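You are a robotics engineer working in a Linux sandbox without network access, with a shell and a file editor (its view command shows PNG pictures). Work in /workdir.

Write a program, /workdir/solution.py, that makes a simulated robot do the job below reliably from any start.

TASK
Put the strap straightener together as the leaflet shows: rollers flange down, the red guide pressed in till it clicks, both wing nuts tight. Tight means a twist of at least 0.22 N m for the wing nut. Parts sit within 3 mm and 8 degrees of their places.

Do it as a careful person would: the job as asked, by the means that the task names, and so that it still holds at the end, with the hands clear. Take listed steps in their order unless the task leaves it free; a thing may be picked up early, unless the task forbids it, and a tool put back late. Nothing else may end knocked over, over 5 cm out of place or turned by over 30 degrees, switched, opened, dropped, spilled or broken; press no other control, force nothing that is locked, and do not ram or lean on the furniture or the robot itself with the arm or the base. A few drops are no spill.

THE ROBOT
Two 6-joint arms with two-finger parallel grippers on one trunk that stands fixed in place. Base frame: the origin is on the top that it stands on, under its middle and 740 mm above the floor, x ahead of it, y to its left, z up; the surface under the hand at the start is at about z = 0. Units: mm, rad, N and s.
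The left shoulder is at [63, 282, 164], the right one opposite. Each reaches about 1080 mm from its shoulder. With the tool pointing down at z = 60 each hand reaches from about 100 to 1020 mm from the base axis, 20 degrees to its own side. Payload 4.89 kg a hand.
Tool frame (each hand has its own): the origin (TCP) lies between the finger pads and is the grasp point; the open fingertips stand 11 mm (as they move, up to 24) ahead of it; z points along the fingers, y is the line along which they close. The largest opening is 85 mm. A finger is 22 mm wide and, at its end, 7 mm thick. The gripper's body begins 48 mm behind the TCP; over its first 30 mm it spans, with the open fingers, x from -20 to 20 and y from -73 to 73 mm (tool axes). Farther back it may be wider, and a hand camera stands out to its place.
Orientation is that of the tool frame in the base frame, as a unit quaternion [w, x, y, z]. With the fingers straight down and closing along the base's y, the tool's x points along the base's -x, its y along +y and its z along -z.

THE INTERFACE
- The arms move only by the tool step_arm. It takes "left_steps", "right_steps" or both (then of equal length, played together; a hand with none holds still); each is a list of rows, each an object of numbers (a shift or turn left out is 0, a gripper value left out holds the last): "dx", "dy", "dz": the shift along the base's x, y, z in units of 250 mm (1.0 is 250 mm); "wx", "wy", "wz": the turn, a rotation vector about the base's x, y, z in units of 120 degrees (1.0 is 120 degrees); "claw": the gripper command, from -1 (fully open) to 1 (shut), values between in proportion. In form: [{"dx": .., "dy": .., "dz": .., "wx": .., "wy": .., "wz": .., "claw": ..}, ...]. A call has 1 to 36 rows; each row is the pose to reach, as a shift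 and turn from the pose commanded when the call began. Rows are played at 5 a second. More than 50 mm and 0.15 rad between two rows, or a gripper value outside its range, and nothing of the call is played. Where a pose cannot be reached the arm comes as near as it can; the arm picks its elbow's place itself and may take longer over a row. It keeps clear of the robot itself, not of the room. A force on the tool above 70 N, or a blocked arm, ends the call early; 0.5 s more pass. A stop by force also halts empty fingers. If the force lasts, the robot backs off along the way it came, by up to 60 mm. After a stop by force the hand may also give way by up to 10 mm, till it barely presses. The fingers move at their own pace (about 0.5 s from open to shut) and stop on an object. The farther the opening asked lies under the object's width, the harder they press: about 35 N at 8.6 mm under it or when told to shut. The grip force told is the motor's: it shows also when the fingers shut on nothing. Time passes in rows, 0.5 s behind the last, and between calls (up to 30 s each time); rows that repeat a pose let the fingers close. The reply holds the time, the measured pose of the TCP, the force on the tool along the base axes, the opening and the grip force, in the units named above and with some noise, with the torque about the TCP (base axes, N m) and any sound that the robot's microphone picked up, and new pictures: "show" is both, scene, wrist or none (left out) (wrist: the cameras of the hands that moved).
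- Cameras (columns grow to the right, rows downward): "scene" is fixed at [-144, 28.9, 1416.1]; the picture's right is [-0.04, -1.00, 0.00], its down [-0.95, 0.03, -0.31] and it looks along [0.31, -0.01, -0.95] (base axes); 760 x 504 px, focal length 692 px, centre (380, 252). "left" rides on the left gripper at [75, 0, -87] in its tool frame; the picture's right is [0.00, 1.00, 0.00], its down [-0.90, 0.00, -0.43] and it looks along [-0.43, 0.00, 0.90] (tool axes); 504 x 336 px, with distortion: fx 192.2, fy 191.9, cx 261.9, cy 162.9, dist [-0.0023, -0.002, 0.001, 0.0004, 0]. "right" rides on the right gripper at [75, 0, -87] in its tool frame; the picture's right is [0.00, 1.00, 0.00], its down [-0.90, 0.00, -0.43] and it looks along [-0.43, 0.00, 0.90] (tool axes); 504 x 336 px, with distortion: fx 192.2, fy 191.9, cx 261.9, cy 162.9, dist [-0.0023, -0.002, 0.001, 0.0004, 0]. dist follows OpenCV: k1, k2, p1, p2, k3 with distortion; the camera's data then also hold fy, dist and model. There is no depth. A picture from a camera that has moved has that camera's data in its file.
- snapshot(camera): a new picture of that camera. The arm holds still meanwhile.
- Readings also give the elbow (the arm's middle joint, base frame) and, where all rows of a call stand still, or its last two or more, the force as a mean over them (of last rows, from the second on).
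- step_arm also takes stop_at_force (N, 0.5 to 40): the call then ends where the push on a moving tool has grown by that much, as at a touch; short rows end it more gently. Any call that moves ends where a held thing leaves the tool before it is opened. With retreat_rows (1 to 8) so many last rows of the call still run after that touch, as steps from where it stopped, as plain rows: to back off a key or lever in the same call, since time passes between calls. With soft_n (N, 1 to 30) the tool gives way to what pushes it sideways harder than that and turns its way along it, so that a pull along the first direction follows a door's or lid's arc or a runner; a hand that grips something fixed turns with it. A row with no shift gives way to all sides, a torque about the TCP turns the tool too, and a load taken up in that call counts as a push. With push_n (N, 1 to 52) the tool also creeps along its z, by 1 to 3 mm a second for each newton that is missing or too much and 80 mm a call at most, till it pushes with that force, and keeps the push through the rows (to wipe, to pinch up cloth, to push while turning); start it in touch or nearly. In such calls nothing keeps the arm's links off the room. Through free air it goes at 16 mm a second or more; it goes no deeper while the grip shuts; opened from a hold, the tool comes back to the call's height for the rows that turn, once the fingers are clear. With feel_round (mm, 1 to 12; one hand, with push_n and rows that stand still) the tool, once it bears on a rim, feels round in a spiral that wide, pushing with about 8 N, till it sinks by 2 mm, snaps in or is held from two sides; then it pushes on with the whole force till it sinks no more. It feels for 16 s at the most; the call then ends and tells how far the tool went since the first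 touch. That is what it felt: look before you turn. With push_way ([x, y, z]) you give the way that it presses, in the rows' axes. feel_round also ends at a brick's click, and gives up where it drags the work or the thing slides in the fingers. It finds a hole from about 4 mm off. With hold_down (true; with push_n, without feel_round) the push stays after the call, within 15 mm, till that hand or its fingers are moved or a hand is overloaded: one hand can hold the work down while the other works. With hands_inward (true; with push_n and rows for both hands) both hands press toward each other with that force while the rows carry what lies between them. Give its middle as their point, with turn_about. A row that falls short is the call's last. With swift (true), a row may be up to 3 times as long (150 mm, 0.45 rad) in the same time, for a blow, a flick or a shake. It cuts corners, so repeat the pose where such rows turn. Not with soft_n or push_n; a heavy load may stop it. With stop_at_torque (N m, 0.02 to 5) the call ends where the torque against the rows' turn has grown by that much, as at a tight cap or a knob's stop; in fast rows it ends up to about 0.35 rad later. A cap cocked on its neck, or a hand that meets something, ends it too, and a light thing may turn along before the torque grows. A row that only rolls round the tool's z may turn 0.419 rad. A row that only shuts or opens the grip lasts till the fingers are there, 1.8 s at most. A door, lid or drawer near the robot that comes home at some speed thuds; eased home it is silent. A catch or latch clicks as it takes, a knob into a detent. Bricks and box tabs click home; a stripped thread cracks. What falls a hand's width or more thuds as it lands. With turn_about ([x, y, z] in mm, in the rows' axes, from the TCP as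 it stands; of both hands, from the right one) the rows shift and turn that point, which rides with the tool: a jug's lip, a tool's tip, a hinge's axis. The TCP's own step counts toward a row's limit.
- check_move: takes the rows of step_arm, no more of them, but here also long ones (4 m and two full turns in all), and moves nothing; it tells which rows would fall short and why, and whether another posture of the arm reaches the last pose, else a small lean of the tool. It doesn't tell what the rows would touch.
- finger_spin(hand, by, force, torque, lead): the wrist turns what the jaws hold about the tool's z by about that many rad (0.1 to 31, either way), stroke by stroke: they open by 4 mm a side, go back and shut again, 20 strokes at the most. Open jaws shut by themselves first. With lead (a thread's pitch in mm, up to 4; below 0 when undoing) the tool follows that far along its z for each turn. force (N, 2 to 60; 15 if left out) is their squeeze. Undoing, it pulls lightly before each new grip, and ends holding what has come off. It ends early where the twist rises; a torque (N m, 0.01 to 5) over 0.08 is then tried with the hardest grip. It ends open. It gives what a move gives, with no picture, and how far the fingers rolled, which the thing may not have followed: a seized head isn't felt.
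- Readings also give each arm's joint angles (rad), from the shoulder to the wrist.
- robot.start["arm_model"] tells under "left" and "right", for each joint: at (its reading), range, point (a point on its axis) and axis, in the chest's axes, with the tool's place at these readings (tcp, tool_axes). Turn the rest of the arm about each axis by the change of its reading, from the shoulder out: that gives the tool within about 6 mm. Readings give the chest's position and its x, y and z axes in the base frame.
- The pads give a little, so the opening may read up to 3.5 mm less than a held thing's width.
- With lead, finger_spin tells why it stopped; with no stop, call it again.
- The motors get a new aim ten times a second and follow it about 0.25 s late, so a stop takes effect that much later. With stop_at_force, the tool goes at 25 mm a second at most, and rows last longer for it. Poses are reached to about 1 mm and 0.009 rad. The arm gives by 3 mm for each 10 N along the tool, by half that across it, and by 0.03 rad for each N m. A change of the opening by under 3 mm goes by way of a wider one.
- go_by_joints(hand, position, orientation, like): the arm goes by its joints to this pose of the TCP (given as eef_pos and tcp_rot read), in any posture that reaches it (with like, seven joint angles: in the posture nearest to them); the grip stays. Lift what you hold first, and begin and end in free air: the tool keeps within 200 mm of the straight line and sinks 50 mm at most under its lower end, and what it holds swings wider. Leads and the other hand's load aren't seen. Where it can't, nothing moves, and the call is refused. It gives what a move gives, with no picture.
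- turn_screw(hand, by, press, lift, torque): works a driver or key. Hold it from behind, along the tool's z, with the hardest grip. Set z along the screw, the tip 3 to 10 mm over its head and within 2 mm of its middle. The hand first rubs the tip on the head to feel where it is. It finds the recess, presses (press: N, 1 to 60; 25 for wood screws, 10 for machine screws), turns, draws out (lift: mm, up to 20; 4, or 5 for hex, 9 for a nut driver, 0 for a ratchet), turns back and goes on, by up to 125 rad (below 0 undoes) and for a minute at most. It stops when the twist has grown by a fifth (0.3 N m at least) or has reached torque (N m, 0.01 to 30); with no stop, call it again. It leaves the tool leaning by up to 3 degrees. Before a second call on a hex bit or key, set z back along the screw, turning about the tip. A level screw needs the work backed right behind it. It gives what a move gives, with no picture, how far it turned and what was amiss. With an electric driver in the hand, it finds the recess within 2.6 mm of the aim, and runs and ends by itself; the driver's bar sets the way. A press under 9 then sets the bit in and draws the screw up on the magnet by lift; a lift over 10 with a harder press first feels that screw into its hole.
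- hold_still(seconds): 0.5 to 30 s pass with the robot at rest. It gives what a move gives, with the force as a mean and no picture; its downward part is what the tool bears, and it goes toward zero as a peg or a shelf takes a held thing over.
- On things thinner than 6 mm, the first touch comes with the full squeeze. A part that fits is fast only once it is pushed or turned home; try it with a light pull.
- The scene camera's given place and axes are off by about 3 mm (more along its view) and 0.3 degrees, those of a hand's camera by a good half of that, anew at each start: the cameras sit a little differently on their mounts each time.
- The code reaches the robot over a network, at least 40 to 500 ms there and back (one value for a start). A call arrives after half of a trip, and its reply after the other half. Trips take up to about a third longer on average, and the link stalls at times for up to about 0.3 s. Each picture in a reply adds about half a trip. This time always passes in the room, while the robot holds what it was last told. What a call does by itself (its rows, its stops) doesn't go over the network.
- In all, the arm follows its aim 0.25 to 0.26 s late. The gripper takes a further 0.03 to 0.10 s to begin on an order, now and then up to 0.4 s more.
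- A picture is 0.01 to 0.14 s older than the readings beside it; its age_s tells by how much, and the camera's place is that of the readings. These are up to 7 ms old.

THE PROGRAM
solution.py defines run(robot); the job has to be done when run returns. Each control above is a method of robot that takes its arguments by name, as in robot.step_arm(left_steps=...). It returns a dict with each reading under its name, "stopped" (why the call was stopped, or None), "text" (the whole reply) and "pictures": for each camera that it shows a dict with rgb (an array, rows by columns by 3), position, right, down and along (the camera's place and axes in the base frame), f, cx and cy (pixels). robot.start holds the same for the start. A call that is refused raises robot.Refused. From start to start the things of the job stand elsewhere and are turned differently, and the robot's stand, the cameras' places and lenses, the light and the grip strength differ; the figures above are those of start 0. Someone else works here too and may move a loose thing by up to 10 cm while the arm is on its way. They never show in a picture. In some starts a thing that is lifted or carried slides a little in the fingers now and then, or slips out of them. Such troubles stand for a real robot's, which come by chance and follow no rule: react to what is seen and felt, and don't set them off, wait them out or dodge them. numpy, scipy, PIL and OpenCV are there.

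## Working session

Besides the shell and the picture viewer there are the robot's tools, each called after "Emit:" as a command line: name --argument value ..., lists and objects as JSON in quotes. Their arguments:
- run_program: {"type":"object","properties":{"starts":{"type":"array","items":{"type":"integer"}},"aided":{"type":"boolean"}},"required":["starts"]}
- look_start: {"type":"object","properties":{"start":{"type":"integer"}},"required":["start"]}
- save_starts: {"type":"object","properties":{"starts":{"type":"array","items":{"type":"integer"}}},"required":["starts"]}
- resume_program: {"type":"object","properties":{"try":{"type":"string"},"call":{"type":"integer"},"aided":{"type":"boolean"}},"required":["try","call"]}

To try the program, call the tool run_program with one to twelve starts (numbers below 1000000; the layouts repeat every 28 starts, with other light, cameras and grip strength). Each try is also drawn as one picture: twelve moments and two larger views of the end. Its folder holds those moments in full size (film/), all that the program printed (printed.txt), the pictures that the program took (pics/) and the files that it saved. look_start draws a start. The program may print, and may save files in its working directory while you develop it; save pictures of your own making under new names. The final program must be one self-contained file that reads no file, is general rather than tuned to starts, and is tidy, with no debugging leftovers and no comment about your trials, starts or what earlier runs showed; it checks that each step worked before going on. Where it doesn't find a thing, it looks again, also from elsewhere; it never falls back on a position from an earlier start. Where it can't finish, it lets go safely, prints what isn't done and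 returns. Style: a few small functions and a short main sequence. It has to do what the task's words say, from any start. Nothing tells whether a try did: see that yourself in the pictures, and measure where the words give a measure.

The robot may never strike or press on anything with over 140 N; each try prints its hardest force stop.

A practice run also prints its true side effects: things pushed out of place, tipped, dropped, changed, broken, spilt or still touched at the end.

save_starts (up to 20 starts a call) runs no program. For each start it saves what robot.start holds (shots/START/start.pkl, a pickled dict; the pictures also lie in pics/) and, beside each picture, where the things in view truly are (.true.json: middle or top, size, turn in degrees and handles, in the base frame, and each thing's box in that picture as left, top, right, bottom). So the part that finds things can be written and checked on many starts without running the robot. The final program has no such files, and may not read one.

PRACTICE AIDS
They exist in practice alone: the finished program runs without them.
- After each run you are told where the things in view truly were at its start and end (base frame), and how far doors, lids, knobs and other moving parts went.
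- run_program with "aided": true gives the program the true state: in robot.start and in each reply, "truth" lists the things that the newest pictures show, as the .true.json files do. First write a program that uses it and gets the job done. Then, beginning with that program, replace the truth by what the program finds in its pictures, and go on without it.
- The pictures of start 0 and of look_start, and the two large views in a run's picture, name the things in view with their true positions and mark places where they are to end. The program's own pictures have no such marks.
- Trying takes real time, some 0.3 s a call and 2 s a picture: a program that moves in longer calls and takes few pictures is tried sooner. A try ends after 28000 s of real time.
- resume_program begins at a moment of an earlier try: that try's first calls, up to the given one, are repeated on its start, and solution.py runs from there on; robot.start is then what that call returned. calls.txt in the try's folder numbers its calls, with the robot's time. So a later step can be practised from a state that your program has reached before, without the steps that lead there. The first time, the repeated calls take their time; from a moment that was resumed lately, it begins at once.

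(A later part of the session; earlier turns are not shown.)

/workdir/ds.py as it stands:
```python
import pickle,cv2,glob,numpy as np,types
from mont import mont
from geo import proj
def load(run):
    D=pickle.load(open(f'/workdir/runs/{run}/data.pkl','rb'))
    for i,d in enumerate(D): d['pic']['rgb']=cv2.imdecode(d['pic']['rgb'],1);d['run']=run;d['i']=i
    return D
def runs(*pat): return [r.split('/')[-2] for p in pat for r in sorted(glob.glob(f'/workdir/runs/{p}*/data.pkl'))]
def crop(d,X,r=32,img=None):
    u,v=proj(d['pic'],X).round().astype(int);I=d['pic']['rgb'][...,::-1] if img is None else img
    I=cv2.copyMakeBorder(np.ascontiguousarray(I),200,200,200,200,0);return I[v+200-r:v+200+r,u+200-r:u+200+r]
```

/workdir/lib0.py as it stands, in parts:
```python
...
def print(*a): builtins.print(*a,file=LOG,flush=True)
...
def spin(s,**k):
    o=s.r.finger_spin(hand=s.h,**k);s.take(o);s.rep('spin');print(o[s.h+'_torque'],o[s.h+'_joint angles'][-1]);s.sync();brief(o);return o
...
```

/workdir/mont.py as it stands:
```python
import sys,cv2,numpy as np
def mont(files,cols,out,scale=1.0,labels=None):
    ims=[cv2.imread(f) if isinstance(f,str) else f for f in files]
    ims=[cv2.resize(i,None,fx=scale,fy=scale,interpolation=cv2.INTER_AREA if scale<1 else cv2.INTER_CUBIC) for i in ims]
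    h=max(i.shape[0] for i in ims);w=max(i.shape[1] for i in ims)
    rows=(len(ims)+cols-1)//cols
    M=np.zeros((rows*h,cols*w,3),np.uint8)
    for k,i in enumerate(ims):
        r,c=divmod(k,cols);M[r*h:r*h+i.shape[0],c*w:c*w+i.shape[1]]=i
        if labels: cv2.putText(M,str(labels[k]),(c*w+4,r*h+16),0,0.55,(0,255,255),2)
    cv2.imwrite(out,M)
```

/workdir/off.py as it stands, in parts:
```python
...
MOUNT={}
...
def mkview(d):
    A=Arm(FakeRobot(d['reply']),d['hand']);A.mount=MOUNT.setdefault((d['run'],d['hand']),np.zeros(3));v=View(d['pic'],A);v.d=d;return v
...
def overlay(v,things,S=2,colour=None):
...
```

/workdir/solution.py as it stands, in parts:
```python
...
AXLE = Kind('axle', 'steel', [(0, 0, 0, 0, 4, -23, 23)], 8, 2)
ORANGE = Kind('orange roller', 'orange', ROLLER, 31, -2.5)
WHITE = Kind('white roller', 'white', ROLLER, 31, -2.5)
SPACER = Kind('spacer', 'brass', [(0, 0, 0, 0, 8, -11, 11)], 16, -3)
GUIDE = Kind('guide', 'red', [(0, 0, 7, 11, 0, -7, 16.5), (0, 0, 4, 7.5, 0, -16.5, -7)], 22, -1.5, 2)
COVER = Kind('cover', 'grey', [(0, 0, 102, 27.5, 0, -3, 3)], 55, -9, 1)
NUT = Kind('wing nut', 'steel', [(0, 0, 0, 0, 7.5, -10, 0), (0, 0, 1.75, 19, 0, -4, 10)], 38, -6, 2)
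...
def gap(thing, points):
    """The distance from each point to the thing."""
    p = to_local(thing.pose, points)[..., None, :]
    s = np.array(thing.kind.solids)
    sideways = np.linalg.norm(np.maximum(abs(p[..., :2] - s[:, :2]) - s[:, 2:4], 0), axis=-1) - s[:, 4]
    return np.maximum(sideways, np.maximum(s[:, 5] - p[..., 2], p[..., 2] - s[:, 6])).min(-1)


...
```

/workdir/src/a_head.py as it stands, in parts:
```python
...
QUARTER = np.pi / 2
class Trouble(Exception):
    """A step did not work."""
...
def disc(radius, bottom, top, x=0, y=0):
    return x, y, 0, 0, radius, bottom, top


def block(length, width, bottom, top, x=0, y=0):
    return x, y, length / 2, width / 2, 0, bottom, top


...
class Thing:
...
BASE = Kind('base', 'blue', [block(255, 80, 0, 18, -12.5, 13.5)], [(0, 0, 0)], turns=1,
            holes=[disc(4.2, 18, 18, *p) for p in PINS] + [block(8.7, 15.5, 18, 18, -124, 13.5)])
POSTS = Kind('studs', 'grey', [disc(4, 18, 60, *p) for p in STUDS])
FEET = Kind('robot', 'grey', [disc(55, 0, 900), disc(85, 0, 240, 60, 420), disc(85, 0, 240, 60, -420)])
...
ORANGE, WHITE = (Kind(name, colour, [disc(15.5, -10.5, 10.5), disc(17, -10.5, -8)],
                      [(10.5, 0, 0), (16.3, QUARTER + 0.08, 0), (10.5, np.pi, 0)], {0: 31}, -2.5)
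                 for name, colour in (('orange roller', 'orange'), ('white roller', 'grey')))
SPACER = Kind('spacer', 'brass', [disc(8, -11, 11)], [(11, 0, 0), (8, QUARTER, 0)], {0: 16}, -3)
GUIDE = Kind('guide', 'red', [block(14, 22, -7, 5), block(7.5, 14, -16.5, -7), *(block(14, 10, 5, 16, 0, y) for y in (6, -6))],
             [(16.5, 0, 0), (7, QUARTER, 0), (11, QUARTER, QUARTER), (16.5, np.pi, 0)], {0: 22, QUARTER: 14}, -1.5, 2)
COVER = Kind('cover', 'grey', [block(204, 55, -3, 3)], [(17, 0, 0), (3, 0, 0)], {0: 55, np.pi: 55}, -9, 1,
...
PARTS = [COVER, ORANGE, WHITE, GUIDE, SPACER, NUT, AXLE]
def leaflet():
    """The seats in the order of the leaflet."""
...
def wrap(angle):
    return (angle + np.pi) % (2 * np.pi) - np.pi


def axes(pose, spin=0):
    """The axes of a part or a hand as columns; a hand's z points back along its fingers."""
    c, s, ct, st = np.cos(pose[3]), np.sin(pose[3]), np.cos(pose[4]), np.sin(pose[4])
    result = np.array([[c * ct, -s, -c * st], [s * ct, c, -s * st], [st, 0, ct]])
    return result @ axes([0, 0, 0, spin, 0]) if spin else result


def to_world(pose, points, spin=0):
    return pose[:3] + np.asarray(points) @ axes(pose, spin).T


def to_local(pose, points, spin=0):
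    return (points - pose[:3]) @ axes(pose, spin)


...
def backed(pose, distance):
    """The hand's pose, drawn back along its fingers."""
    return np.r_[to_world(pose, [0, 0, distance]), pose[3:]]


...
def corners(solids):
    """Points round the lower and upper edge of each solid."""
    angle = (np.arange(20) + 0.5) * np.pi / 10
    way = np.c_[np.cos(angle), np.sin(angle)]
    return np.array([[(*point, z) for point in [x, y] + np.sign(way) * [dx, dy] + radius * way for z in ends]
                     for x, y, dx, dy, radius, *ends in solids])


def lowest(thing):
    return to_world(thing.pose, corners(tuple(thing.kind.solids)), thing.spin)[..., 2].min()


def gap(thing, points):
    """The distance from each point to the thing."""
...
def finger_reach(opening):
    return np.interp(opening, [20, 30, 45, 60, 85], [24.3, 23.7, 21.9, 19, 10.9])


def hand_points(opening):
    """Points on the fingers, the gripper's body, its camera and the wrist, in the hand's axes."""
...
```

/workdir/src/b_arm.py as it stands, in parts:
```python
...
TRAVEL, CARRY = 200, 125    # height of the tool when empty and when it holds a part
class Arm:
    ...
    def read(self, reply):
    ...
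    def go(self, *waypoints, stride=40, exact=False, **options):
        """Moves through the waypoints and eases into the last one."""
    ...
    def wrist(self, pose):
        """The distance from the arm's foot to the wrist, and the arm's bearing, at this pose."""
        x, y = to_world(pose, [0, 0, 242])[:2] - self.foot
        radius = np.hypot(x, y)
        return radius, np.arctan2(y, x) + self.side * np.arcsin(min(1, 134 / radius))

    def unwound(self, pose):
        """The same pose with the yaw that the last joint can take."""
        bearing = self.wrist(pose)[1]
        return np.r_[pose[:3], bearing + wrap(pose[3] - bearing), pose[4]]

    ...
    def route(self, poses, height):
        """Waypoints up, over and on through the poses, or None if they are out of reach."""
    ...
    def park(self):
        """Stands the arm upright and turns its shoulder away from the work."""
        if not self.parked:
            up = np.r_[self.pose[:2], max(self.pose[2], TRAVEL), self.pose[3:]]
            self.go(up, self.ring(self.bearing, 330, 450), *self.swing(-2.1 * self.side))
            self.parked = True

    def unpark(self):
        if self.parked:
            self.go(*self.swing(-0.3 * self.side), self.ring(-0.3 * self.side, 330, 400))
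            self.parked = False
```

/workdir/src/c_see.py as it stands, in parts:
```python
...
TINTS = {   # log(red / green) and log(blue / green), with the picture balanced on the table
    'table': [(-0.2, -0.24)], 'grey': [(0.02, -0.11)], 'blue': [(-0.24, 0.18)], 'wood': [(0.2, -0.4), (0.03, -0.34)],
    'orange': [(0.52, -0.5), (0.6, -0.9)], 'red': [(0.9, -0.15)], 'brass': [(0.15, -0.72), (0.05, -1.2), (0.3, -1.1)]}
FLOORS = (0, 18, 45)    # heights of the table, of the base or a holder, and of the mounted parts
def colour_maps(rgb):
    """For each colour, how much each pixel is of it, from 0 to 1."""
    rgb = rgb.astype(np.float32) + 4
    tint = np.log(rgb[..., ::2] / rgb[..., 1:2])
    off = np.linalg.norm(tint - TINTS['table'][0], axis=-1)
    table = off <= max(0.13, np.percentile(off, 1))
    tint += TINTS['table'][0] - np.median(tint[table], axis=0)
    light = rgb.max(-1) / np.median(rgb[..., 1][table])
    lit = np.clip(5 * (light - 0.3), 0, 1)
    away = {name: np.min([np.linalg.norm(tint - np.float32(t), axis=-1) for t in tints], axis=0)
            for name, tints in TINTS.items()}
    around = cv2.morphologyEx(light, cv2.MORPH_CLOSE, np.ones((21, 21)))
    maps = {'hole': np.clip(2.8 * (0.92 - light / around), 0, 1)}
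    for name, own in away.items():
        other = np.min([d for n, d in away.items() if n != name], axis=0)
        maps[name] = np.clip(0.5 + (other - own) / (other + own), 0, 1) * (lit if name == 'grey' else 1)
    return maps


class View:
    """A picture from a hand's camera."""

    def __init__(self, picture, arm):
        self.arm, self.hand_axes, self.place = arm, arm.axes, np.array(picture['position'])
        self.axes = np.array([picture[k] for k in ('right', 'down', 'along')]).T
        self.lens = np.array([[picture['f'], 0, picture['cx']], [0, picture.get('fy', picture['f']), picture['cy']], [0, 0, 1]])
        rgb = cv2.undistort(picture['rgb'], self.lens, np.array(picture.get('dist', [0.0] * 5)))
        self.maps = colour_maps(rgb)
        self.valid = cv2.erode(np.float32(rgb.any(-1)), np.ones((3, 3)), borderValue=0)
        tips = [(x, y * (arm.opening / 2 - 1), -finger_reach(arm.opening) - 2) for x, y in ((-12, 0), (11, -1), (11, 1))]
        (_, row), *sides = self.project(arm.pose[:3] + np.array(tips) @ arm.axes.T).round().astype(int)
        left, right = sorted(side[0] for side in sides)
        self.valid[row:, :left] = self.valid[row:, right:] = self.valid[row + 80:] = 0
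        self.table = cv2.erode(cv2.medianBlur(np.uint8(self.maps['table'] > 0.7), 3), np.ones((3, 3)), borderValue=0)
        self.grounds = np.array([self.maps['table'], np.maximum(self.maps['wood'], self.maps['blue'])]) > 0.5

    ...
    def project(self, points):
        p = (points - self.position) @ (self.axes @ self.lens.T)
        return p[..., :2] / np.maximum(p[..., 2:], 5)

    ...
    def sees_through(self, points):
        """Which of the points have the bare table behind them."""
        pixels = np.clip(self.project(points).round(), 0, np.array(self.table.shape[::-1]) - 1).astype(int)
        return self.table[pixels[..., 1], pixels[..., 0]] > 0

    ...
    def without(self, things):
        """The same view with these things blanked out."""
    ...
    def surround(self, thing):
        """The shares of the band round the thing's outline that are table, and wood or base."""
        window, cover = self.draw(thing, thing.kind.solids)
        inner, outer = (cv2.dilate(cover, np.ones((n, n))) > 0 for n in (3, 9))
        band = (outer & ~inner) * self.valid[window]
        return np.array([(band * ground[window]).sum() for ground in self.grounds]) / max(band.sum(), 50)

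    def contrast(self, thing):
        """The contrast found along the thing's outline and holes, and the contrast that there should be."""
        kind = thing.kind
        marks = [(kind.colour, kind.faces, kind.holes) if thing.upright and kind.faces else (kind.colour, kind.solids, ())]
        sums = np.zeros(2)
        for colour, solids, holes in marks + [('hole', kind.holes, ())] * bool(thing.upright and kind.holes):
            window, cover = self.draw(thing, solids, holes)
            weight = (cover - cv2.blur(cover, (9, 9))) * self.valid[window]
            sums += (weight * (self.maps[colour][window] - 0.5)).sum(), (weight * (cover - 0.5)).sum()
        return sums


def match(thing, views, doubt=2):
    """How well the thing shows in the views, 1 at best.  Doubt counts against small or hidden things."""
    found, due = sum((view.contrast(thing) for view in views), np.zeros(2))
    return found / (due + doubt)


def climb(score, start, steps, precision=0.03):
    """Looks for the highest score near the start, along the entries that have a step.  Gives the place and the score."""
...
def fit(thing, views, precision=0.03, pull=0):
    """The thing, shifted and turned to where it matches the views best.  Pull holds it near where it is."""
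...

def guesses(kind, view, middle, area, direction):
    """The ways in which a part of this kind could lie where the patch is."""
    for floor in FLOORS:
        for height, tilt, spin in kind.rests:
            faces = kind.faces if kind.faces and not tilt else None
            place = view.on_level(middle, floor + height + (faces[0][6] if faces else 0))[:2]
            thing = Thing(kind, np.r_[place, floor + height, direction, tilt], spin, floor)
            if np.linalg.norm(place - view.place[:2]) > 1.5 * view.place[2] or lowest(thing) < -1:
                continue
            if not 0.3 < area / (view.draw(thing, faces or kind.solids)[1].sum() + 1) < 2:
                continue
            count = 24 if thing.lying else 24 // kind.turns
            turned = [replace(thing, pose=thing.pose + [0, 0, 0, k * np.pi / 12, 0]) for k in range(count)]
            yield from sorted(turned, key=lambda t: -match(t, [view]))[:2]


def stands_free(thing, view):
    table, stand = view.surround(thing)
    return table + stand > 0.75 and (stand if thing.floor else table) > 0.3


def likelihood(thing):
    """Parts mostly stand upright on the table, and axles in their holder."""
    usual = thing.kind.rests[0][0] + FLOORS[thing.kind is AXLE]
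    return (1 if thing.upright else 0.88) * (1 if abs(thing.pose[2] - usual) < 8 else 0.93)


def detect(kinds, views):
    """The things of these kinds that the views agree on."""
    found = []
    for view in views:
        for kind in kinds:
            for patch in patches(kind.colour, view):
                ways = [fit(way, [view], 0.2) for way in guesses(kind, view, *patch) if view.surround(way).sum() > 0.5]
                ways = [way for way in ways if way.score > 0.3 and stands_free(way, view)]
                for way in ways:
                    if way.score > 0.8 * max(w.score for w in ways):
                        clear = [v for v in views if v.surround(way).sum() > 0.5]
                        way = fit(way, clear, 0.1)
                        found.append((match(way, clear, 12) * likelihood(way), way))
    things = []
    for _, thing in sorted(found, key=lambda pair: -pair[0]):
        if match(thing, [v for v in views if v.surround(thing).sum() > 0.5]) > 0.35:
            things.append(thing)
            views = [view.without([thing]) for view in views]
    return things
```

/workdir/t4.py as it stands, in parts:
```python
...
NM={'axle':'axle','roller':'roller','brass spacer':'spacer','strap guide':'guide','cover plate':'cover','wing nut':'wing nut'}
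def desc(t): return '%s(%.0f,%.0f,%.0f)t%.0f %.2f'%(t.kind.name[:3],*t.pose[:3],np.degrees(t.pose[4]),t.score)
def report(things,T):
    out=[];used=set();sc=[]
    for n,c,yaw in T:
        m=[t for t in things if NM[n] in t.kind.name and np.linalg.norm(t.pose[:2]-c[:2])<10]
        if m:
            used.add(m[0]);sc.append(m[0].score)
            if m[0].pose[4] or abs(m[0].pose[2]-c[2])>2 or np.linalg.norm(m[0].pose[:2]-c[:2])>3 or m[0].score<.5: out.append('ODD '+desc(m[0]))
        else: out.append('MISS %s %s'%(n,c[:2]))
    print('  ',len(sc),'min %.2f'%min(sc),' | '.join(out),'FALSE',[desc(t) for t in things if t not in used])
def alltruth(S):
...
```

```bash
cd /workdir; python3 - <<'EOF'
s=open('src/c_see.py').read()
s=s.replace("""            weight = (cover - cv2.blur(cover, (9, 9))) * self.valid[window]
""","""            valid = self.valid[window]
            weight = (cover * cv2.blur(valid, (9, 9)) - cv2.blur(cover * valid, (9, 9))) * valid
""")
s=s.replace("""if np.linalg.norm(place - view.place[:2]) > 1.5 * view.place[2] or lowest(thing) < -1:""","""if place[0] < -60 or np.linalg.norm(place - view.place[:2]) > 1.3 * view.place[2] or lowest(thing) < -1:""")
open('src/c_see.py','w').write(s)
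EOF
python3 t4.py 017 018 019 | cut -c1-420
```

```text
017_start0 6.5   16 min 0.60  FALSE ['whi(410,146,10)t180 0.68', 'axl(517,382,4)t90 0.68', 'whi(484,87,10)t0 0.71', 'whi(564,101,16)t95 0.71', 'whi(479,89,16)t95 0.47', 'whi(123,29,16)t95 0.46', 'spa(285,-422,29)t0 0.46', 'spa(234,-422,29)t0 0.44', 'spa(390,-575,8)t90 0.48', 'win(546,373,10)t0 0.35', 'win(-38,-294,52)t90 0.39', 'win(734,387,10)t0 0.60']
018_start15 6.4   16 min 0.59  FALSE ['whi(184,848,10)t0 0.63', 'whi(147,932,10)t180 0.60', 'axl(516,980,4)t90 0.65', 'axl(80,1161,4)t90 0.70', 'axl(550,987,4)t90 0.53', 'spa(387,22,11)t0 0.47', 'spa(284,180,29)t0 0.39', 'spa(233,178,29)t0 0.35', 'axl(-45,574,49)t90 0.40']
018_start23 6.6   16 min 0.58  FALSE ['axl(518,382,4)t90 0.68', 'spa(391,-574,8)t90 0.48', 'spa(234,-422,29)t0 0.39', 'spa(285,-421,29)t0 0.39', 'axl(-48,-92,49)t90 0.39']
018_start3 6.7   15 min 0.58  FALSE ['gui(185,-318,16)t0 0.72', 'axl(517,381,4)t90 0.70', 'whi(53,104,10)t180 0.64', 'spa(234,-422,29)t0 0.44', 'spa(284,-421,29)t0 0.43', 'win(-42,-170,52)t90 0.42', 'spa(390,-575,8)t90 0.44']
018_start9 6.2   16 min 0.60  FALSE ['axl(516,381,4)t90 0.70', 'whi(184,367,16)t95 0.53', 'axl(547,389,4)t90 0.61', 'axl(-66,-113,49)t90 0.60', 'spa(389,-575,8)t90 0.49', 'spa(233,-422,29)t0 0.40', 'win(-43,-167,52)t90 0.42', 'spa(284,-421,29)t0 0.39', 'win(-43,-293,52)t90 0.39']
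019_start1 7.0   16 min 0.66  FALSE ['cov(601,79,17)t0 0.59', 'cov(605,71,3)t0 0.48', 'whi(668,429,16)t95 0.55', 'spa(388,-570,8)t90 0.48', 'spa(285,-423,29)t0 0.40', 'spa(234,-422,29)t0 0.38', 'win(-39,-190,52)t90 0.42', 'win(-38,-321,52)t90 0.38']
019_start10 6.2   16 min 0.63 ODD axl(324,216,28)t0 0.78 | ODD gui(297,-350,16)t180 0.78 FALSE ['axl(517,383,4)t90 0.70', 'spa(233,-421,29)t0 0.41', 'win(-40,-168,52)t90 0.42', 'spa(285,-421,29)t0 0.39', 'spa(391,-574,8)t90 0.43', 'win(-37,-296,52)t90 0.36']
019_start11 7.0   15 min 0.36 MISS axle (22.0, 217.0) | ODD whi(396,41,10)t0 0.72 | ODD win(26,-274,10)t0 0.36 FALSE ['whi(190,127,10)t180 0.61', 'axl(51,220,55)t0 0.75', 'whi(397,40,16)t95 0.52', 'spa(182,-471,29)t0 0.42', 'spa(235,-471,29)t0 0.40', 'win(6,48,10)t0 0.59']
019_start12 7.0   16 min 0.54  FALSE ['whi(364,116,10)t180 0.70', 'axl(516,381,4)t90 0.66', 'axl(117,562,4)t90 0.78', 'axl(313,562,4)t90 0.81', 'axl(-62,-104,49)t90 0.58', 'axl(549,387,4)t90 0.51', 'spa(234,-421,29)t0 0.41', 'win(-40,-288,52)t90 0.43', 'win(-40,-157,52)t90 0.43', 'spa(284,-420,29)t0 0.39', 'spa(389,-576,11)t0 0.38']
019_start13 7.3   15 min 0.62  FALSE ['gui(248,-316,16)t0 0.69', 'axl(-58,-135,49)t90 0.58', 'spa(387,-567,8)t90 0.47', 'win(-44,-321,52)t90 0.42', 'win(-40,-194,52)t90 0.40', 'spa(233,-421,29)t0 0.35']
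019_start19 6.0   16 min 0.65  FALSE ['cov(606,180,3)t0 0.45', 'spa(388,-467,8)t90 0.50', 'spa(235,-321,29)t0 0.39', 'axl(-46,-110,55)t0 0.67', 'spa(284,-320,29)t0 0.38', 'win(-38,-86,52)t90 0.41', 'win(-40,-213,52)t90 0.39', 'axl(-40,50,49)t90 0.39']
019_start2 6.3   15 min 0.63 MISS axle (67.0, 212.0) FALSE ['whi(105,-31,10)t180 0.65', 'axl(91,221,55)t0 0.82', 'spa(283,-421,29)t0 0.43', 'spa(233,-421,29)t0 0.41', 'win(-40,-172,52)t90 0.42', 'spa(389,-575,8)t90 0.43', 'win(-43,-300,52)t90 0.39', 'axl(-49,-196,55)t0 0.69', 'axl(519,358,4)t90 0.36']
019_start4 7.9   16 min 0.57  FALSE ['axl(517,383,4)t90 0.70', 'spa(391,-573,8)t90 0.50', 'axl(551,391,4)t90 0.42', 'win(-40,-161,52)t90 0.41', 'win(-40,-291,52)t90 0.40', 'spa(286,-422,29)t0 0.37', 'spa(235,-423,29)t0 0.36']
019_start5 7.2   16 min 0.51 ODD cov(386,-35,3)t0 0.51 FALSE ['whi(386,135,10)t180 0.75', 'cov(384,-21,17)t0 0.53', 'axl(-56,-75,49)t90 0.60', 'spa(233,-371,29)t0 0.42', 'spa(283,-372,29)t0 0.41', 'spa(390,-526,8)t90 0.44', 'win(-44,-260,52)t90 0.41']
019_start6 7.0   15 min 0.68  FALSE ['gui(293,-298,16)t0 0.74', 'cov(620,113,3)t0 0.63', 'cov(609,117,17)t0 0.41', 'axl(-53,-109,49)t90 0.52', 'spa(286,-421,29)t0 0.43', 'spa(234,-421,29)t0 0.41', 'spa(390,-577,8)t90 0.46', 'win(-41,-173,52)t90 0.42', 'win(-42,-303,52)t90 0.40']
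019_start7 7.6   16 min 0.63  FALSE ['whi(359,234,10)t180 0.68', 'whi(141,84,16)t95 0.69', 'axl(517,431,4)t90 0.68', 'cov(598,172,17)t0 0.51', 'whi(60,-354,16)t95 0.66', 'cov(594,163,3)t0 0.47', 'whi(48,-360,10)t180 0.57', 'spa(283,-374,29)t0 0.46', 'spa(232,-373,29)t0 0.42', 'axl(72,-352,4)t90 0.49', 'spa(389,-526,8)t90 0.47', 'win(-40,-120,52)t90 0.41', 'win(-41,-248,52)t90 0.39']
019_start8 6.3   15 min 0.65  FALSE ['gui(151,-65,16)t0 0.67', 'axl(-62,-127,49)t90 0.63', 'spa(389,-573,8)t90 0.50', 'spa(283,-421,29)t0 0.40', 'axl(-47,-203,55)t0 0.65', 'win(-39,-180,52)t90 0.40', 'spa(233,-421,29)t0 0.36', 'win(-41,-313,52)t90 0.37']
```

```bash
cd /workdir; python3 - <<'EOF'
s=open('src/c_see.py').read()
s=s.replace("np.maximum(self.maps['wood'], self.maps['blue'])]) > 0.5","np.maximum(self.maps['wood'], self.maps['blue'])]) > 0.66")
s=s.replace("for n in (3, 9))","for n in (5, 13))").replace("max(band.sum(), 50)","max(band.sum(), 80)")
s=s.replace("""        if match(thing, [v for v in views if v.surround(thing).sum() > 0.5]) > 0.35:""","""        clear = [v for v in views if v.surround(thing).sum() > 0.5]
        if match(thing, clear) > 0.35 and all(gap(other, thing.pose[:3]) > 5 for other in things):""")
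s=s.replace("or lowest(thing) < -1:\n                continue\n","or not possible(thing):\n                continue\n")
s=s.replace("if place[0] < -60 or np.linalg.norm","if np.linalg.norm")
s=s.replace("def guesses(","""def possible(thing):
    \"\"\"An axle stands only in a hole, and nothing behind the robot counts.\"\"\"
    return thing.pose[0] > -50 and (thing.kind is not AXLE or thing.lying or thing.floor == FLOORS[1])


def guesses(""")
open('src/c_see.py','w').write(s)
s=open('t4.py').read()
s=s.replace("def desc(t): return '%s(%.0f,%.0f,%.0f)t%.0f %.2f'%(t.kind.name[:3],*t.pose[:3],np.degrees(t.pose[4]),t.score)","def desc(t): return '%s(%.0f,%.0f,%.0f)t%.0f %.2f s%.2f'%(t.kind.name[:3],*t.pose[:3],np.degrees(t.pose[4]),t.score,sur(t))\ndef sur(t): return max(v.surround(t).sum() for v in V)")
s=s.replace("'min %.2f'%min(sc),","'min %.2f sur %.2f'%(min(sc),min(sur(t) for t in used)),").replace("if t not in used]","if t not in used and t.score>.47]")
open('t4.py','w').write(s)
EOF
python3 t4.py 017 018 019 | cut -c1-300
```

```text
017_start0 6.6   16 min 0.60 sur 0.97  FALSE ['whi(482,88,10)t180 0.78 s1.00', 'whi(564,101,16)t95 0.71 s0.78', 'spa(390,-575,8)t90 0.48 s0.76']
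018_start15 6.0   16 min 0.59 sur 0.88  FALSE ['axl(80,1161,4)t90 0.70 s0.82', 'spa(387,22,11)t0 0.47 s0.79']
018_start23 6.4   16 min 0.58 sur 0.97  FALSE []
018_start3 6.5   15 min 0.58 sur 0.98  FALSE ['gui(185,-318,16)t0 0.72 s1.00']
018_start9 6.1   16 min 0.60 sur 0.97  FALSE ['axl(-66,-113,49)t90 0.60 s0.79']
019_start1 6.9   16 min 0.66 sur 0.95  FALSE ['whi(599,-439,16)t95 0.70 s0.80', 'cov(605,71,3)t0 0.48 s1.00']
019_start10 6.2   16 min 0.63 sur 0.97 ODD axl(324,216,28)t0 0.78 s0.97 | ODD gui(297,-350,16)t180 0.78 s1.00 FALSE []
019_start11 6.9   16 min 0.36 sur 0.94 ODD whi(396,41,10)t0 0.72 s1.00 | ODD win(26,-274,10)t0 0.36 s0.94 FALSE ['win(6,48,10)t0 0.59 s0.97']
019_start12 6.5   16 min 0.54 sur 0.98  FALSE ['axl(117,562,4)t90 0.78 s0.90', 'axl(313,562,4)t90 0.81 s0.97']
019_start13 6.9   15 min 0.62 sur 0.98  FALSE ['gui(248,-316,16)t0 0.69 s1.00', 'whi(594,-437,16)t95 0.65 s0.77', 'axl(-58,-135,49)t90 0.58 s0.83']
019_start19 6.2   16 min 0.65 sur 0.98  FALSE ['whi(5,40,16)t95 0.54 s0.79']
019_start2 6.2   16 min 0.63 sur 0.95  FALSE []
019_start4 7.4   16 min 0.57 sur 0.85  FALSE []
019_start5 6.5   16 min 0.51 sur 0.93 ODD cov(386,-35,3)t0 0.51 s0.99 FALSE ['cov(384,-21,17)t0 0.53 s1.00', 'whi(41,-361,10)t180 0.49 s0.73']
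019_start6 6.5   15 min 0.68 sur 0.99  FALSE ['gui(293,-298,16)t0 0.74 s1.00', 'axl(-53,-109,49)t90 0.52 s0.88']
019_start7 6.9   16 min 0.63 sur 0.97  FALSE ['cov(598,172,17)t0 0.51 s0.89', 'whi(60,-354,16)t95 0.66 s0.82']
019_start8 6.2   15 min 0.65 sur 0.99  FALSE ['gui(151,-65,16)t0 0.67 s1.00']
```

```bash
cd /workdir; python3 - <<'EOF'
s=open('src/c_see.py').read()
s=s.replace("""        band = (outer & ~inner) * self.valid[window]
        return np.array([(band * ground[window]).sum() for ground in self.grounds]) / max(band.sum(), 80)""","""        band = (outer & ~inner) * self.valid[window]
        size = max(band.sum(), min(0.8 * (outer & ~inner).sum(), 500), 80)
        return np.array([(band * ground[window]).sum() for ground in self.grounds]) / size""")
s=s.replace("table + stand > 0.75","table + stand > 0.83")
s=s.replace("""            count = 24 if thing.lying else 24 // kind.turns
            turned = [replace(thing, pose=thing.pose + [0, 0, 0, k * np.pi / 12, 0]) for k in range(count)]
            yield from sorted(turned, key=lambda t: -match(t, [view]))[:2]""","""            if kind.turns == 1:     # a long part, which may be only half in the picture
                poses = [np.r_[to_world(thing.pose, [shift, 0, 0]), direction + turn, 0]
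                         for shift in range(-64, 65, 8) for turn in (0, np.pi)]
            else:
                poses = [thing.pose + [0, 0, 0, k * np.pi / 12, 0] for k in range(24 if thing.lying else 24 // kind.turns)]
            yield from sorted((replace(thing, pose=pose) for pose in poses), key=lambda t: -match(t, [view]))[:2 + 2 * (kind.turns == 1)]""")
open('src/c_see.py','w').write(s)
EOF
python3 t4.py 017 018 019 | cut -c1-250 | grep -v "FALSE \[\]$"
cat > t10.py <<'EOF'
from off import *
import sys,pickle,collections
M=pickle.load(open('mounts.pkl','rb'))
K={'axle':[AXLE],'roller':[ORANGE,WHITE],'brass spacer':[SPACER],'strap guide':[GUIDE],'cover plate':[COVER],'wing nut':[NUT]}
R=collections.defaultdict(list)
for r in ds.runs(*sys.argv[1:]):
    D=ds.load(r);MOUNT[r,'left']=M[r][0]
    for d in D:
        if not d['tag'].endswith('pick_up/refind/look'): continue
        v=mkview(d);aim=to_world(v.arm.pose,[0,0,-92]);T=[t for t in d['truth'] if t['name'] in K and np.linalg.norm(t['centre']-aim)<20]
        if not T: continue
        t=T[0];c=np.array(t['centre']);f=[x for x in detect(K[t['name']],[v]) if np.linalg.norm(x.pose[:2]-c[:2])<15]
        if not f: print('MISS',r,d['i'],t['name']);continue
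        x=f[0]
        if x.pose[4] or abs(x.pose[2]-c[2])>2: print('WRONG',r,d['i'],x.kind.name,x.pose[2],x.pose[4].round(1),round(x.score,2));continue
        alt=max([fit(Thing(x.kind,np.r_[x.pose[:2],h,x.pose[3]+k*np.pi/4,tl],sp),[v],.1).score for h,tl,sp in x.kind.rests[1:] for k in range(8 if 1<tl<2 else 1)])
        e=to_local(v.arm.pose*[0,0,0,1,0],x.pose[:3]-c)
        dy=np.degrees(wrap((x.pose[3]-np.radians(t['yaw']+90*(x.kind is NUT)))*2)/2) if x.kind.turns<3 else 0
        R[x.kind.name].append((x.score,alt/x.score,*(e[:2] if d['hand']=='left' else [np.nan]*2),dy))
np.set_printoptions(precision=2,suppress=True)
for k,a in R.items():
    a=np.array(a);print(k,len(a),'score min %.2f med %.2f'%(a[:,0].min(),np.median(a[:,0])),'alt max %.2f med %.2f'%(a[:,1].max(),np.median(a[:,1])),'err',np.nanmean(a[:,2:],0),np.nanstd(a[:,2:],0),np.nanmax(abs(a[:,2:]),0))
EOF
python3 t10.py 017 018 019 | tail -30
```

```text
018_start15 6.5   16 min 0.59 sur 0.88  FALSE ['axl(80,1161,4)t90 0.70 s0.82']
018_start3 6.2   15 min 0.58 sur 0.91  FALSE ['gui(185,-318,16)t0 0.72 s1.00']
018_start9 6.5   16 min 0.60 sur 0.97  FALSE ['axl(-66,-113,49)t90 0.60 s0.79']
019_start1 7.1   16 min 0.66 sur 0.95  FALSE ['cov(610,340,17)t0 0.62 s1.00']
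019_start12 6.6   16 min 0.54 sur 0.94  FALSE ['cov(618,-146,17)t0 0.68 s1.00', 'axl(117,562,4)t90 0.78 s0.90', 'axl(313,562,4)t90 0.81 s0.97']
019_start13 7.2   15 min 0.71 sur 0.98  FALSE ['gui(248,-316,16)t0 0.70 s1.00', 'cov(578,-194,17)t0 0.60 s1.00', 'axl(-58,-135,49)t90 0.58 s0.83']
019_start19 5.8   16 min 0.65 sur 0.98  FALSE ['cov(612,439,17)t0 0.57 s1.00']
019_start5 8.8   16 min 0.53 sur 0.93  FALSE ['cov(611,389,17)t0 0.65 s1.00']
019_start6 8.6   15 min 0.68 sur 0.99  FALSE ['gui(293,-298,16)t0 0.75 s1.00', 'axl(-53,-109,49)t90 0.52 s0.88']
019_start8 7.2   15 min 0.65 sur 0.95  FALSE ['gui(151,-65,16)t0 0.67 s1.00', 'cov(610,340,17)t0 0.55 s1.00']
WRONG 017_start0 29 white roller 16.3 1.7 0.78
WRONG 017_start0 49 white roller 16.3 1.7 0.68
WRONG 018_start15 29 white roller 10.5 3.1 0.72
WRONG 018_start15 40 white roller 10.5 3.1 0.72
WRONG 018_start15 48 white roller 10.5 3.1 0.68
WRONG 019_start10 36 white roller 16.3 1.7 0.72
WRONG 019_start10 44 white roller 10.5 3.1 0.73
WRONG 019_start12 36 white roller 10.5 3.1 0.72
WRONG 019_start12 44 white roller 10.5 3.1 0.72
WRONG 019_start19 29 white roller 16.3 1.7 0.72
WRONG 019_start19 40 white roller 10.5 3.1 0.73
WRONG 019_start2 43 white roller 10.5 3.1 0.69
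WRONG 019_start2 54 white roller 10.5 3.1 0.71
MISS 019_start4 36 roller
WRONG 019_start4 43 white roller 10.5 3.1 0.71
WRONG 019_start5 42 white roller 10.5 3.1 0.7
WRONG 019_start7 40 white roller 10.5 3.1 0.68
MISS 019_start7 67 cover plate
MISS 019_start7 71 wing nut
axle 85 score min 0.72 med 0.80 alt max 0.49 med 0.21 err [-0.98 -0.03  0.  ] [0.7  0.57 0.  ] [2.96 1.69 0.  ]
orange roller 38 score min 0.65 med 0.88 alt max 1.12 med 0.91 err [-0.36  0.11  0.  ] [0.57 0.82 0.  ] [1.62 1.56 0.  ]
white roller 32 score min 0.50 med 0.64 alt max 1.13 med 1.09 err [-0.64 -0.22  0.  ] [0.94 0.9  0.  ] [1.98 1.87 0.  ]
spacer 32 score min 0.43 med 0.82 alt max 1.03 med 0.66 err [0.54 0.09 0.  ] [0.9  0.69 0.  ] [1.91 1.33 0.  ]
guide 7 score min 0.51 med 0.74 alt max 1.10 med 1.05 err [-0.31  0.12  0.36] [0.65 0.75 0.71] [0.99 1.45 1.77]
cover 6 score min 0.75 med 0.80 alt max 0.53 med 0.45 err [0.11 0.11 0.03] [1.21 0.37 0.28] [1.72 0.73 0.49]
wing nut 11 score min 0.68 med 0.75 alt max 0.58 med 0.45 err [-0.43  0.07 -0.01] [0.7  0.61 0.52] [1.4  1.11 0.86]
```

```bash
cd /workdir; cat > t11.py <<'EOF'
from off import *
import pickle
M=pickle.load(open('mounts.pkl','rb'));A=[];B=[];C=[]
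for r,i in [('017_start0',29),('017_start0',49),('018_start15',29),('019_start10',36),('019_start12',44),('019_start4',36),('019_start7',40),('019_start7',71),('017_start0',61)]:
    D=ds.load(r);MOUNT[r,'left']=M[r][0];d=D[i];v=mkview(d);aim=to_world(v.arm.pose,[0,0,-92]);t=min(d['truth'],key=lambda t:np.linalg.norm(t['centre']-aim));c=np.array(t['centre'])
    k={'roller':WHITE,'wing nut':NUT}.get(t['name'],GUIDE);th=fit(Thing(k,np.r_[c[:2],k.rests[0][0],np.radians(t['yaw']+90*(k is NUT)),0]),[v])
    u,w=v.project(c).round().astype(int);S=3
    cut=lambda I:I[(w-28)*S:(w+28)*S,(u-28)*S:(u+28)*S]
    A.append(cut(overlay(v,[],S)));B.append(cut(overlay(v,[th],S,k.colour)));C.append(cut(overlay(v,[],S,'hole')))
mont(A+B+C,9,'v/a.png')
EOF
python3 t11.py
```

```text
(no output)
```

View /workdir/v/a.png

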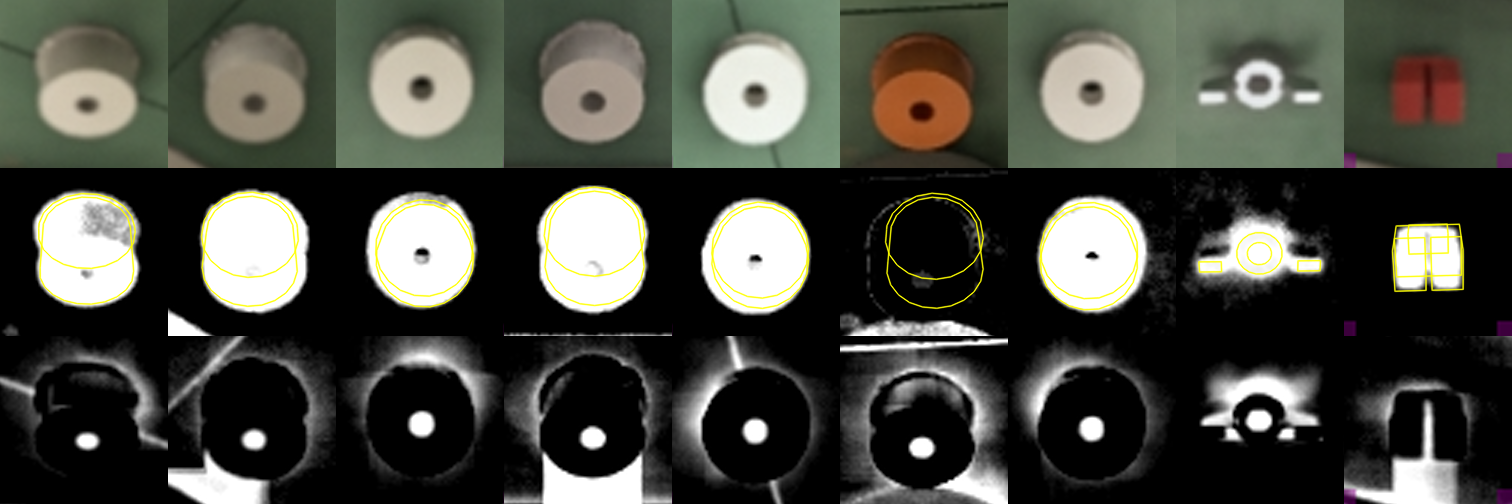

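```bash
cd /workdir; python3 - <<'EOF'
s=open('src/c_see.py').read()
s=s.replace("""(lit if name == 'grey' else 1)
    return maps""","""(lit if name == 'grey' else 1)
    # Against the table, a blurred edge lies where a part's redness has dropped to a half.
    redness = np.maximum(rgb[..., 1] * (np.exp(tint[..., 0] - TINTS['table'][0][0]) - 1), 0)
    share = redness / (cv2.dilate(redness, np.ones((5, 5))) + 1)
    rim = cv2.dilate(np.uint8(maps['table'] > 0.7), np.ones((5, 5))) > 0
    for name in ('grey', 'orange', 'red', 'brass'):
        maps[name] = np.where(rim, share * cv2.dilate(maps[name], np.ones((3, 3))), maps[name])
    return maps""")
s=s.replace("""        marks = [(kind.colour, kind.faces, kind.holes) if thing.upright and kind.faces else (kind.colour, kind.solids, ())]
        sums = np.zeros(2)
        for colour, solids, holes in marks + [('hole', kind.holes, ())] * bool(thing.upright and kind.holes):
""","""        eye = to_local(thing.pose, self.position, thing.spin)
        holes = [hole for hole in kind.holes if np.copysign(1, hole[6]) * eye[2] > 0.3 * np.linalg.norm(eye)]
        marks = [(kind.colour, kind.faces, holes) if thing.upright and kind.faces else (kind.colour, kind.solids, ())]
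        sums = np.zeros(2)
        for colour, solids, holes in marks + [('hole', holes, ())] * bool(holes):
""")
open('src/c_see.py','w').write(s)
s=open('src/a_head.py').read()
s=s.replace("{0: 31}, -2.5)","{0: 31}, -2.5,\n                      holes=[disc(4.3, z, z) for z in (10.5, -10.5)])")
s=s.replace("{0: 16}, -3)","{0: 16}, -3,\n              holes=[disc(4.3, z, z) for z in (11, -11)])")
open('src/a_head.py','w').write(s)
EOF
python3 t10.py 017 018 019 | tail -22; python3 t11.py
```

```text
MISS 019_start4 36 roller
axle 85 score min 0.64 med 0.79 alt max 0.49 med 0.21 err [-1.   -0.02  0.  ] [0.7  0.56 0.  ] [2.96 1.61 0.  ]
white roller 48 score min 0.63 med 0.71 alt max 1.01 med 0.91 err [-0.23  0.22  0.  ] [0.65 0.68 0.  ] [1.5 1.8 0. ]
orange roller 38 score min 0.66 med 0.78 alt max 1.04 med 0.88 err [-0.36  0.19  0.  ] [0.59 0.78 0.  ] [1.89 1.63 0.  ]
spacer 32 score min 0.52 med 0.72 alt max 0.82 med 0.66 err [0.17 0.01 0.  ] [0.83 0.58 0.  ] [1.57 1.25 0.  ]
guide 7 score min 0.52 med 0.73 alt max 1.03 med 0.97 err [-0.26  0.01 -0.03] [0.89 0.72 0.49] [1.32 1.26 0.9 ]
cover 7 score min 0.67 med 0.75 alt max 0.52 med 0.45 err [ 0.13  0.11 -0.  ] [1.21 0.34 0.24] [1.79 0.62 0.52]
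wing nut 12 score min 0.45 med 0.72 alt max 0.59 med 0.35 err [-0.35 -0.02 -0.35] [0.69 0.53 0.57] [1.51 1.   1.36]
```

View /workdir/v/a.png

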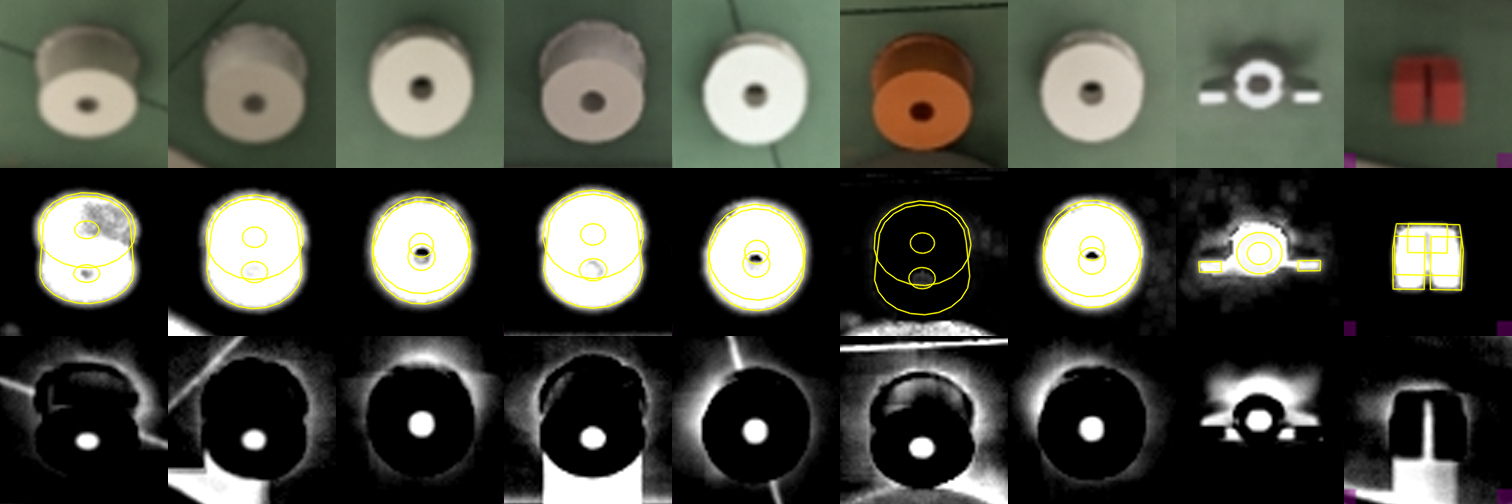

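```bash
cd /workdir; python3 - <<'EOF'
s=open('src/a_head.py').read()
s=s.replace("{0: 22, QUARTER: 14}, -1.5, 2)","{0: 22, QUARTER: 14}, -1.5, 2,\n             holes=[block(13, 2, 16, 16)])")
s=s.replace('''def lowest(thing):
    return to_world(thing.pose, corners(tuple(thing.kind.solids)), thing.spin)[..., 2].min()


''','')
open('src/a_head.py','w').write(s)
s=open('src/c_see.py').read()
s=s.replace("(1 if thing.upright else 0.88)","(1 if thing.upright else 0.94)")
open('src/c_see.py','w').write(s)
EOF
cat > src/c_bench.py <<'EOF'


# ---------------------------------------------------------------- what is where

class Bench:
    """The arms, and all that their cameras have shown."""

    def __init__(self, robot):
        self.robot, self.seats = robot, leaflet()
        self.arms = Arm(robot, 'left'), Arm(robot, 'right')
        self.arm, self.base = self.arms[0], None
        self.things, self.overviews, self.misses = [], [], []

    def use(self, arm):
        for other in self.arms:
            if other is not arm:
                other.park()
        arm.unpark()
        self.arm = arm

    def goal(self, seat):
        return Thing(seat.kind, np.r_[to_world(self.base.pose, seat.at), self.base.pose[3:]], floor=FLOORS[1])

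    def mounted(self):
        return [Thing(POSTS, self.base.pose)] + [self.goal(seat) for seat in self.seats if seat.filled]

    def middle(self):
        return to_world(self.base.pose, [*BASE.solids[0][:2], 0])

    def look(self):
        return View(self.robot.snapshot(camera=self.arm.name)['pictures'][self.arm.name], self.arm)

    def looks(self, poses):
        """The views from those poses that are in reach."""
        for pose in poses:
            way = self.arm.route([np.array(pose, float)], max(pose[2], 170))
            if way:
                self.arm.go(*way)
                yield self.look()

    def find_base(self):
        for arm in sorted(self.arms, key=lambda arm: arm.parked):
            self.use(arm)
            for view in self.looks([330, arm.side * y, 400, -arm.side * QUARTER, 0] for y in (100, 500, 300, -100, 700)):
                self.overviews.append(view)
                for self.base in detect([BASE], [view]):
                    if self.calibrate() > 0.55:
                        return
        raise Trouble('the base is not to be seen')

    def calibrate(self):
        """Measures the base and the camera's place on the hand from several sides.  Gives how well they match."""
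        arm, (x, y, _), yaw = self.arm, self.middle(), self.base.pose[3]
        turns = sorted(range(4), key=lambda k: arm.unwound(np.r_[x, y, 0, yaw + k * QUARTER, 0])[3])
        views = list(self.looks(np.r_[to_world(np.r_[x, y, 130 if k % 2 else 170, yaw + k * QUARTER, 0], [30, 0, 0]),
                                      yaw + k * QUARTER, 0] for k in turns))
        arm.calibrated = True
        if not views:
            return 0
        self.base = fit(self.base, views)
        views = [view.without(self.mounted()) for view in views]

        def score(values):
            arm.mount[:] = values[5:]
            return match(Thing(BASE, values[:5]), views) - 2e-4 * values[5:] @ values[5:]
        values = np.r_[self.base.pose, arm.mount]
        for _ in range(2):
            values, best = climb(score, values, [2, 2, 0, 0.01, 0, *[2 * (len(views) > 1)] * 3])
        self.base.pose, arm.mount[:] = values[:5], values[5:] * (best > 0.55)
        return best

    def track_base(self, views, held=()):
        """Follows small shifts of the base.  Tells whether it is still there."""
        views = [view.without([*self.mounted(), *held]) for view in views]
        base = fit(self.base, views, pull=0.03)
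        found, due = sum((view.contrast(base) for view in views), np.zeros(2))
        if base.score > 0.45 and due > 120:
            self.base = base
        return due < 120 or found > 0.3 * due

    def update(self, views, kinds=PARTS):
        """Brings the list of loose parts up to date."""
        views = [view.without(self.mounted() + [t for t in self.things if t.kind not in kinds]) for view in views]
        found = detect(kinds, views)

        def outdated(thing):
            clear = [view for view in views if view.surround(thing).sum() > 0.83]
            return any(gap(new, thing.pose[:3]) < 5 for new in found) or (clear and match(thing, clear) < 0.25)
        self.things = found + [t for t in self.things if t.kind not in kinds or not outdated(t)]

    def scan(self, poses):
        views = list(self.looks(poses))
        self.overviews = (self.overviews + views)[-24:]
        self.update(views)
        return views

    def sweep(self, arm):
        """Looks along the table, on both sides of the base."""
        self.use(arm)
        ys = self.middle()[1] + arm.side * np.array([420, 250, 80, -90, -260])
        xs = np.maximum(290, arm.foot[0] + np.sqrt(np.maximum(0, 285 ** 2 - (ys - arm.foot[1]) ** 2)))
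        self.scan([x, y, 220, -arm.side * QUARTER, 0] for x, y in zip(xs, ys))

    def comb(self, arm):
        """Looks from other sides and nearer to the robot, where the arm may have hidden something."""
        self.use(arm)
        ys = self.middle()[1] + np.arange(-400, 401, 200)
        places = [(x, y, 220) for x, column in ((120, ys), (300, ys[::-1])) for y in column]
        self.scan([*place, arm.wrist(np.r_[place, 0, 0])[1], 0] for place in places)

    def look_round(self):
        """Looks at the place under the hand and at the base, after something has gone wrong."""
        arm, (x, y, _) = self.arm, self.middle()
        yaw = -arm.side * QUARTER
        views = self.scan([[*arm.pose[:2], TRAVEL, *arm.pose[3:]],
                           *([max(x, 230) + dx, y + arm.side * dy, TRAVEL, yaw, 0] for dx, dy in ((0, 100), (70, 0), (0, -100)))])
        if not self.track_base(views):
            self.find_base()
            self.things = []

    def distrust(self, thing):
        """How often a grasp at this thing has come to nothing."""
        return sum(np.linalg.norm(miss - thing.pose[:2]) < 12 for miss in self.misses)

    def find(self, kind):
        """The loose part of this kind that is nearest to the base."""
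        arms = sorted(self.arms, key=lambda arm: arm.parked)
        for search, arm in [(None, None)] + [(search, arm) for arm in arms for search in (self.sweep, self.comb)]:
            if search:
                search(arm)
            parts = [t for t in self.things if t.kind is kind and t.score > 0.45 - 0.1 * bool(search) and self.distrust(t) < 3]
            if parts:
                return min(parts, key=lambda t: np.linalg.norm(t.pose[:3] - self.middle()) + 150 * self.distrust(t))
        raise Trouble('the part is not to be seen')

    def refind(self, part):
        """The part as it shows from close by."""
        before = set(self.things)
        self.update([self.look()], [part.kind])
        near = [t for t in self.things if t not in before and np.linalg.norm(t.pose[:2] - part.pose[:2]) < 14]
        if not near:
            self.misses.append(part.pose[:2])
            self.things = [t for t in self.things if t is not part]
            raise Trouble('the part is not where it was seen')
        return near[0]

    def crowding(self, poses, opening, part, above):
        """For each pose, how near the hand comes to other things or to space that was not seen to be free."""
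        hand = hand_points(opening)
        points = np.array([to_world(pose, hand) for pose in poses])
        others = [t for t in self.things if t is not part] + [self.base, Thing(FEET, np.zeros(5))] + self.mounted()
        gaps = np.array([gap(thing, points) for thing in others])
        nearest = np.vstack([gaps.min(-1), (points[..., 2] + 4 - 0.12 * hand[:, 2]).min(-1)])
        unseen = ~np.any([view.sees_through(points) for view in self.overviews], axis=0)
        unseen &= (points[..., 2] > above) & (np.minimum(gaps.min(0), gap(part, points)) > 22)
        return 0.6 * (np.maximum(0, 7 - nearest) ** 2).sum(0) + 100 * (nearest < -2.5).any(0) + 0.25 * unseen.sum(1)

    def free_spots(self, part):
        """Places with bare table all round, the nearest to the base first."""
        size = 40 + np.abs(corners(tuple(part.kind.solids))).max()
        ring = corners((disc(size / 2, 0, 0), disc(size, 0, 0))).reshape(-1, 3)
        others = [t for t in self.things if t is not part] + [self.base]
        spots = [np.r_[x, self.middle()[1] + y, 0] for x in range(200, 420, 30) for y in range(-420, 421, 30)]
        spots = [spot for spot in spots if min(gap(thing, spot) for thing in others) > size
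                 and np.any([view.sees_through(spot + ring) for view in self.overviews], axis=0).mean() > 0.85]
        return sorted(spots, key=lambda spot: np.linalg.norm(spot - self.middle()) + 2 * abs(spot[0] - 310))
EOF
cat > src/d_job.py <<'EOF'


# ---------------------------------------------------------------- choosing grasps

@dataclass
class Move:
    """A way to take a part to a goal."""
    cost: float
    part: Thing
    width: float            # of the part between the fingers
    pick: np.ndarray        # pose of the hand at the part
    place: np.ndarray       # pose of the hand at the goal
    turn: np.ndarray        # from the part's pose, as the hand sees it at the pick, to its pose at the goal
    arm: Arm = None


def facings(thing, spin):
    """The thing's pose told in each of the ways that put its yaw along a hand that grips it at this spin."""
    x, y, z, yaw, tilt = thing.pose
    if thing.lying:
        return [np.array([x, y, z, yaw + turn, sign * tilt]) for turn, sign in ((0, 1), (np.pi, -1))] * (spin == thing.spin)
    yaws = yaw + thing.spin - spin + np.arange(thing.kind.turns) * 2 * np.pi / thing.kind.turns
    return [np.array([x, y, z, yaw, sign * tilt]) for yaw in yaws for sign in ((1,) if thing.upright else (1, -1))]


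def hand_on(part, facing, tilt, width):
    """The hand's pose that grips the part."""
    bite = part.kind.bite + max(0, 11 * abs(np.sin(facing[4] - tilt)) - 3)
    tips = to_world(facing, [0, 0, bite if part.upright or part.lying else -bite])
    tips[2] = max(tips[2], part.floor + 0.5 + 11 * abs(np.sin(tilt)))
    return backed(np.r_[tips, facing[3], tilt], finger_reach(width))


def carried(hand, start, end):
    """Where the hand comes to when it takes a part from one pose to another."""
    moved = np.r_[0, 0, 0, hand[3:] + end[3:] - start[3:]]
    return moved + np.r_[end[:3] - axes(moved) @ to_local(hand, start[:3]), 0, 0]
EOF
echo
```

```text
(no output)
```

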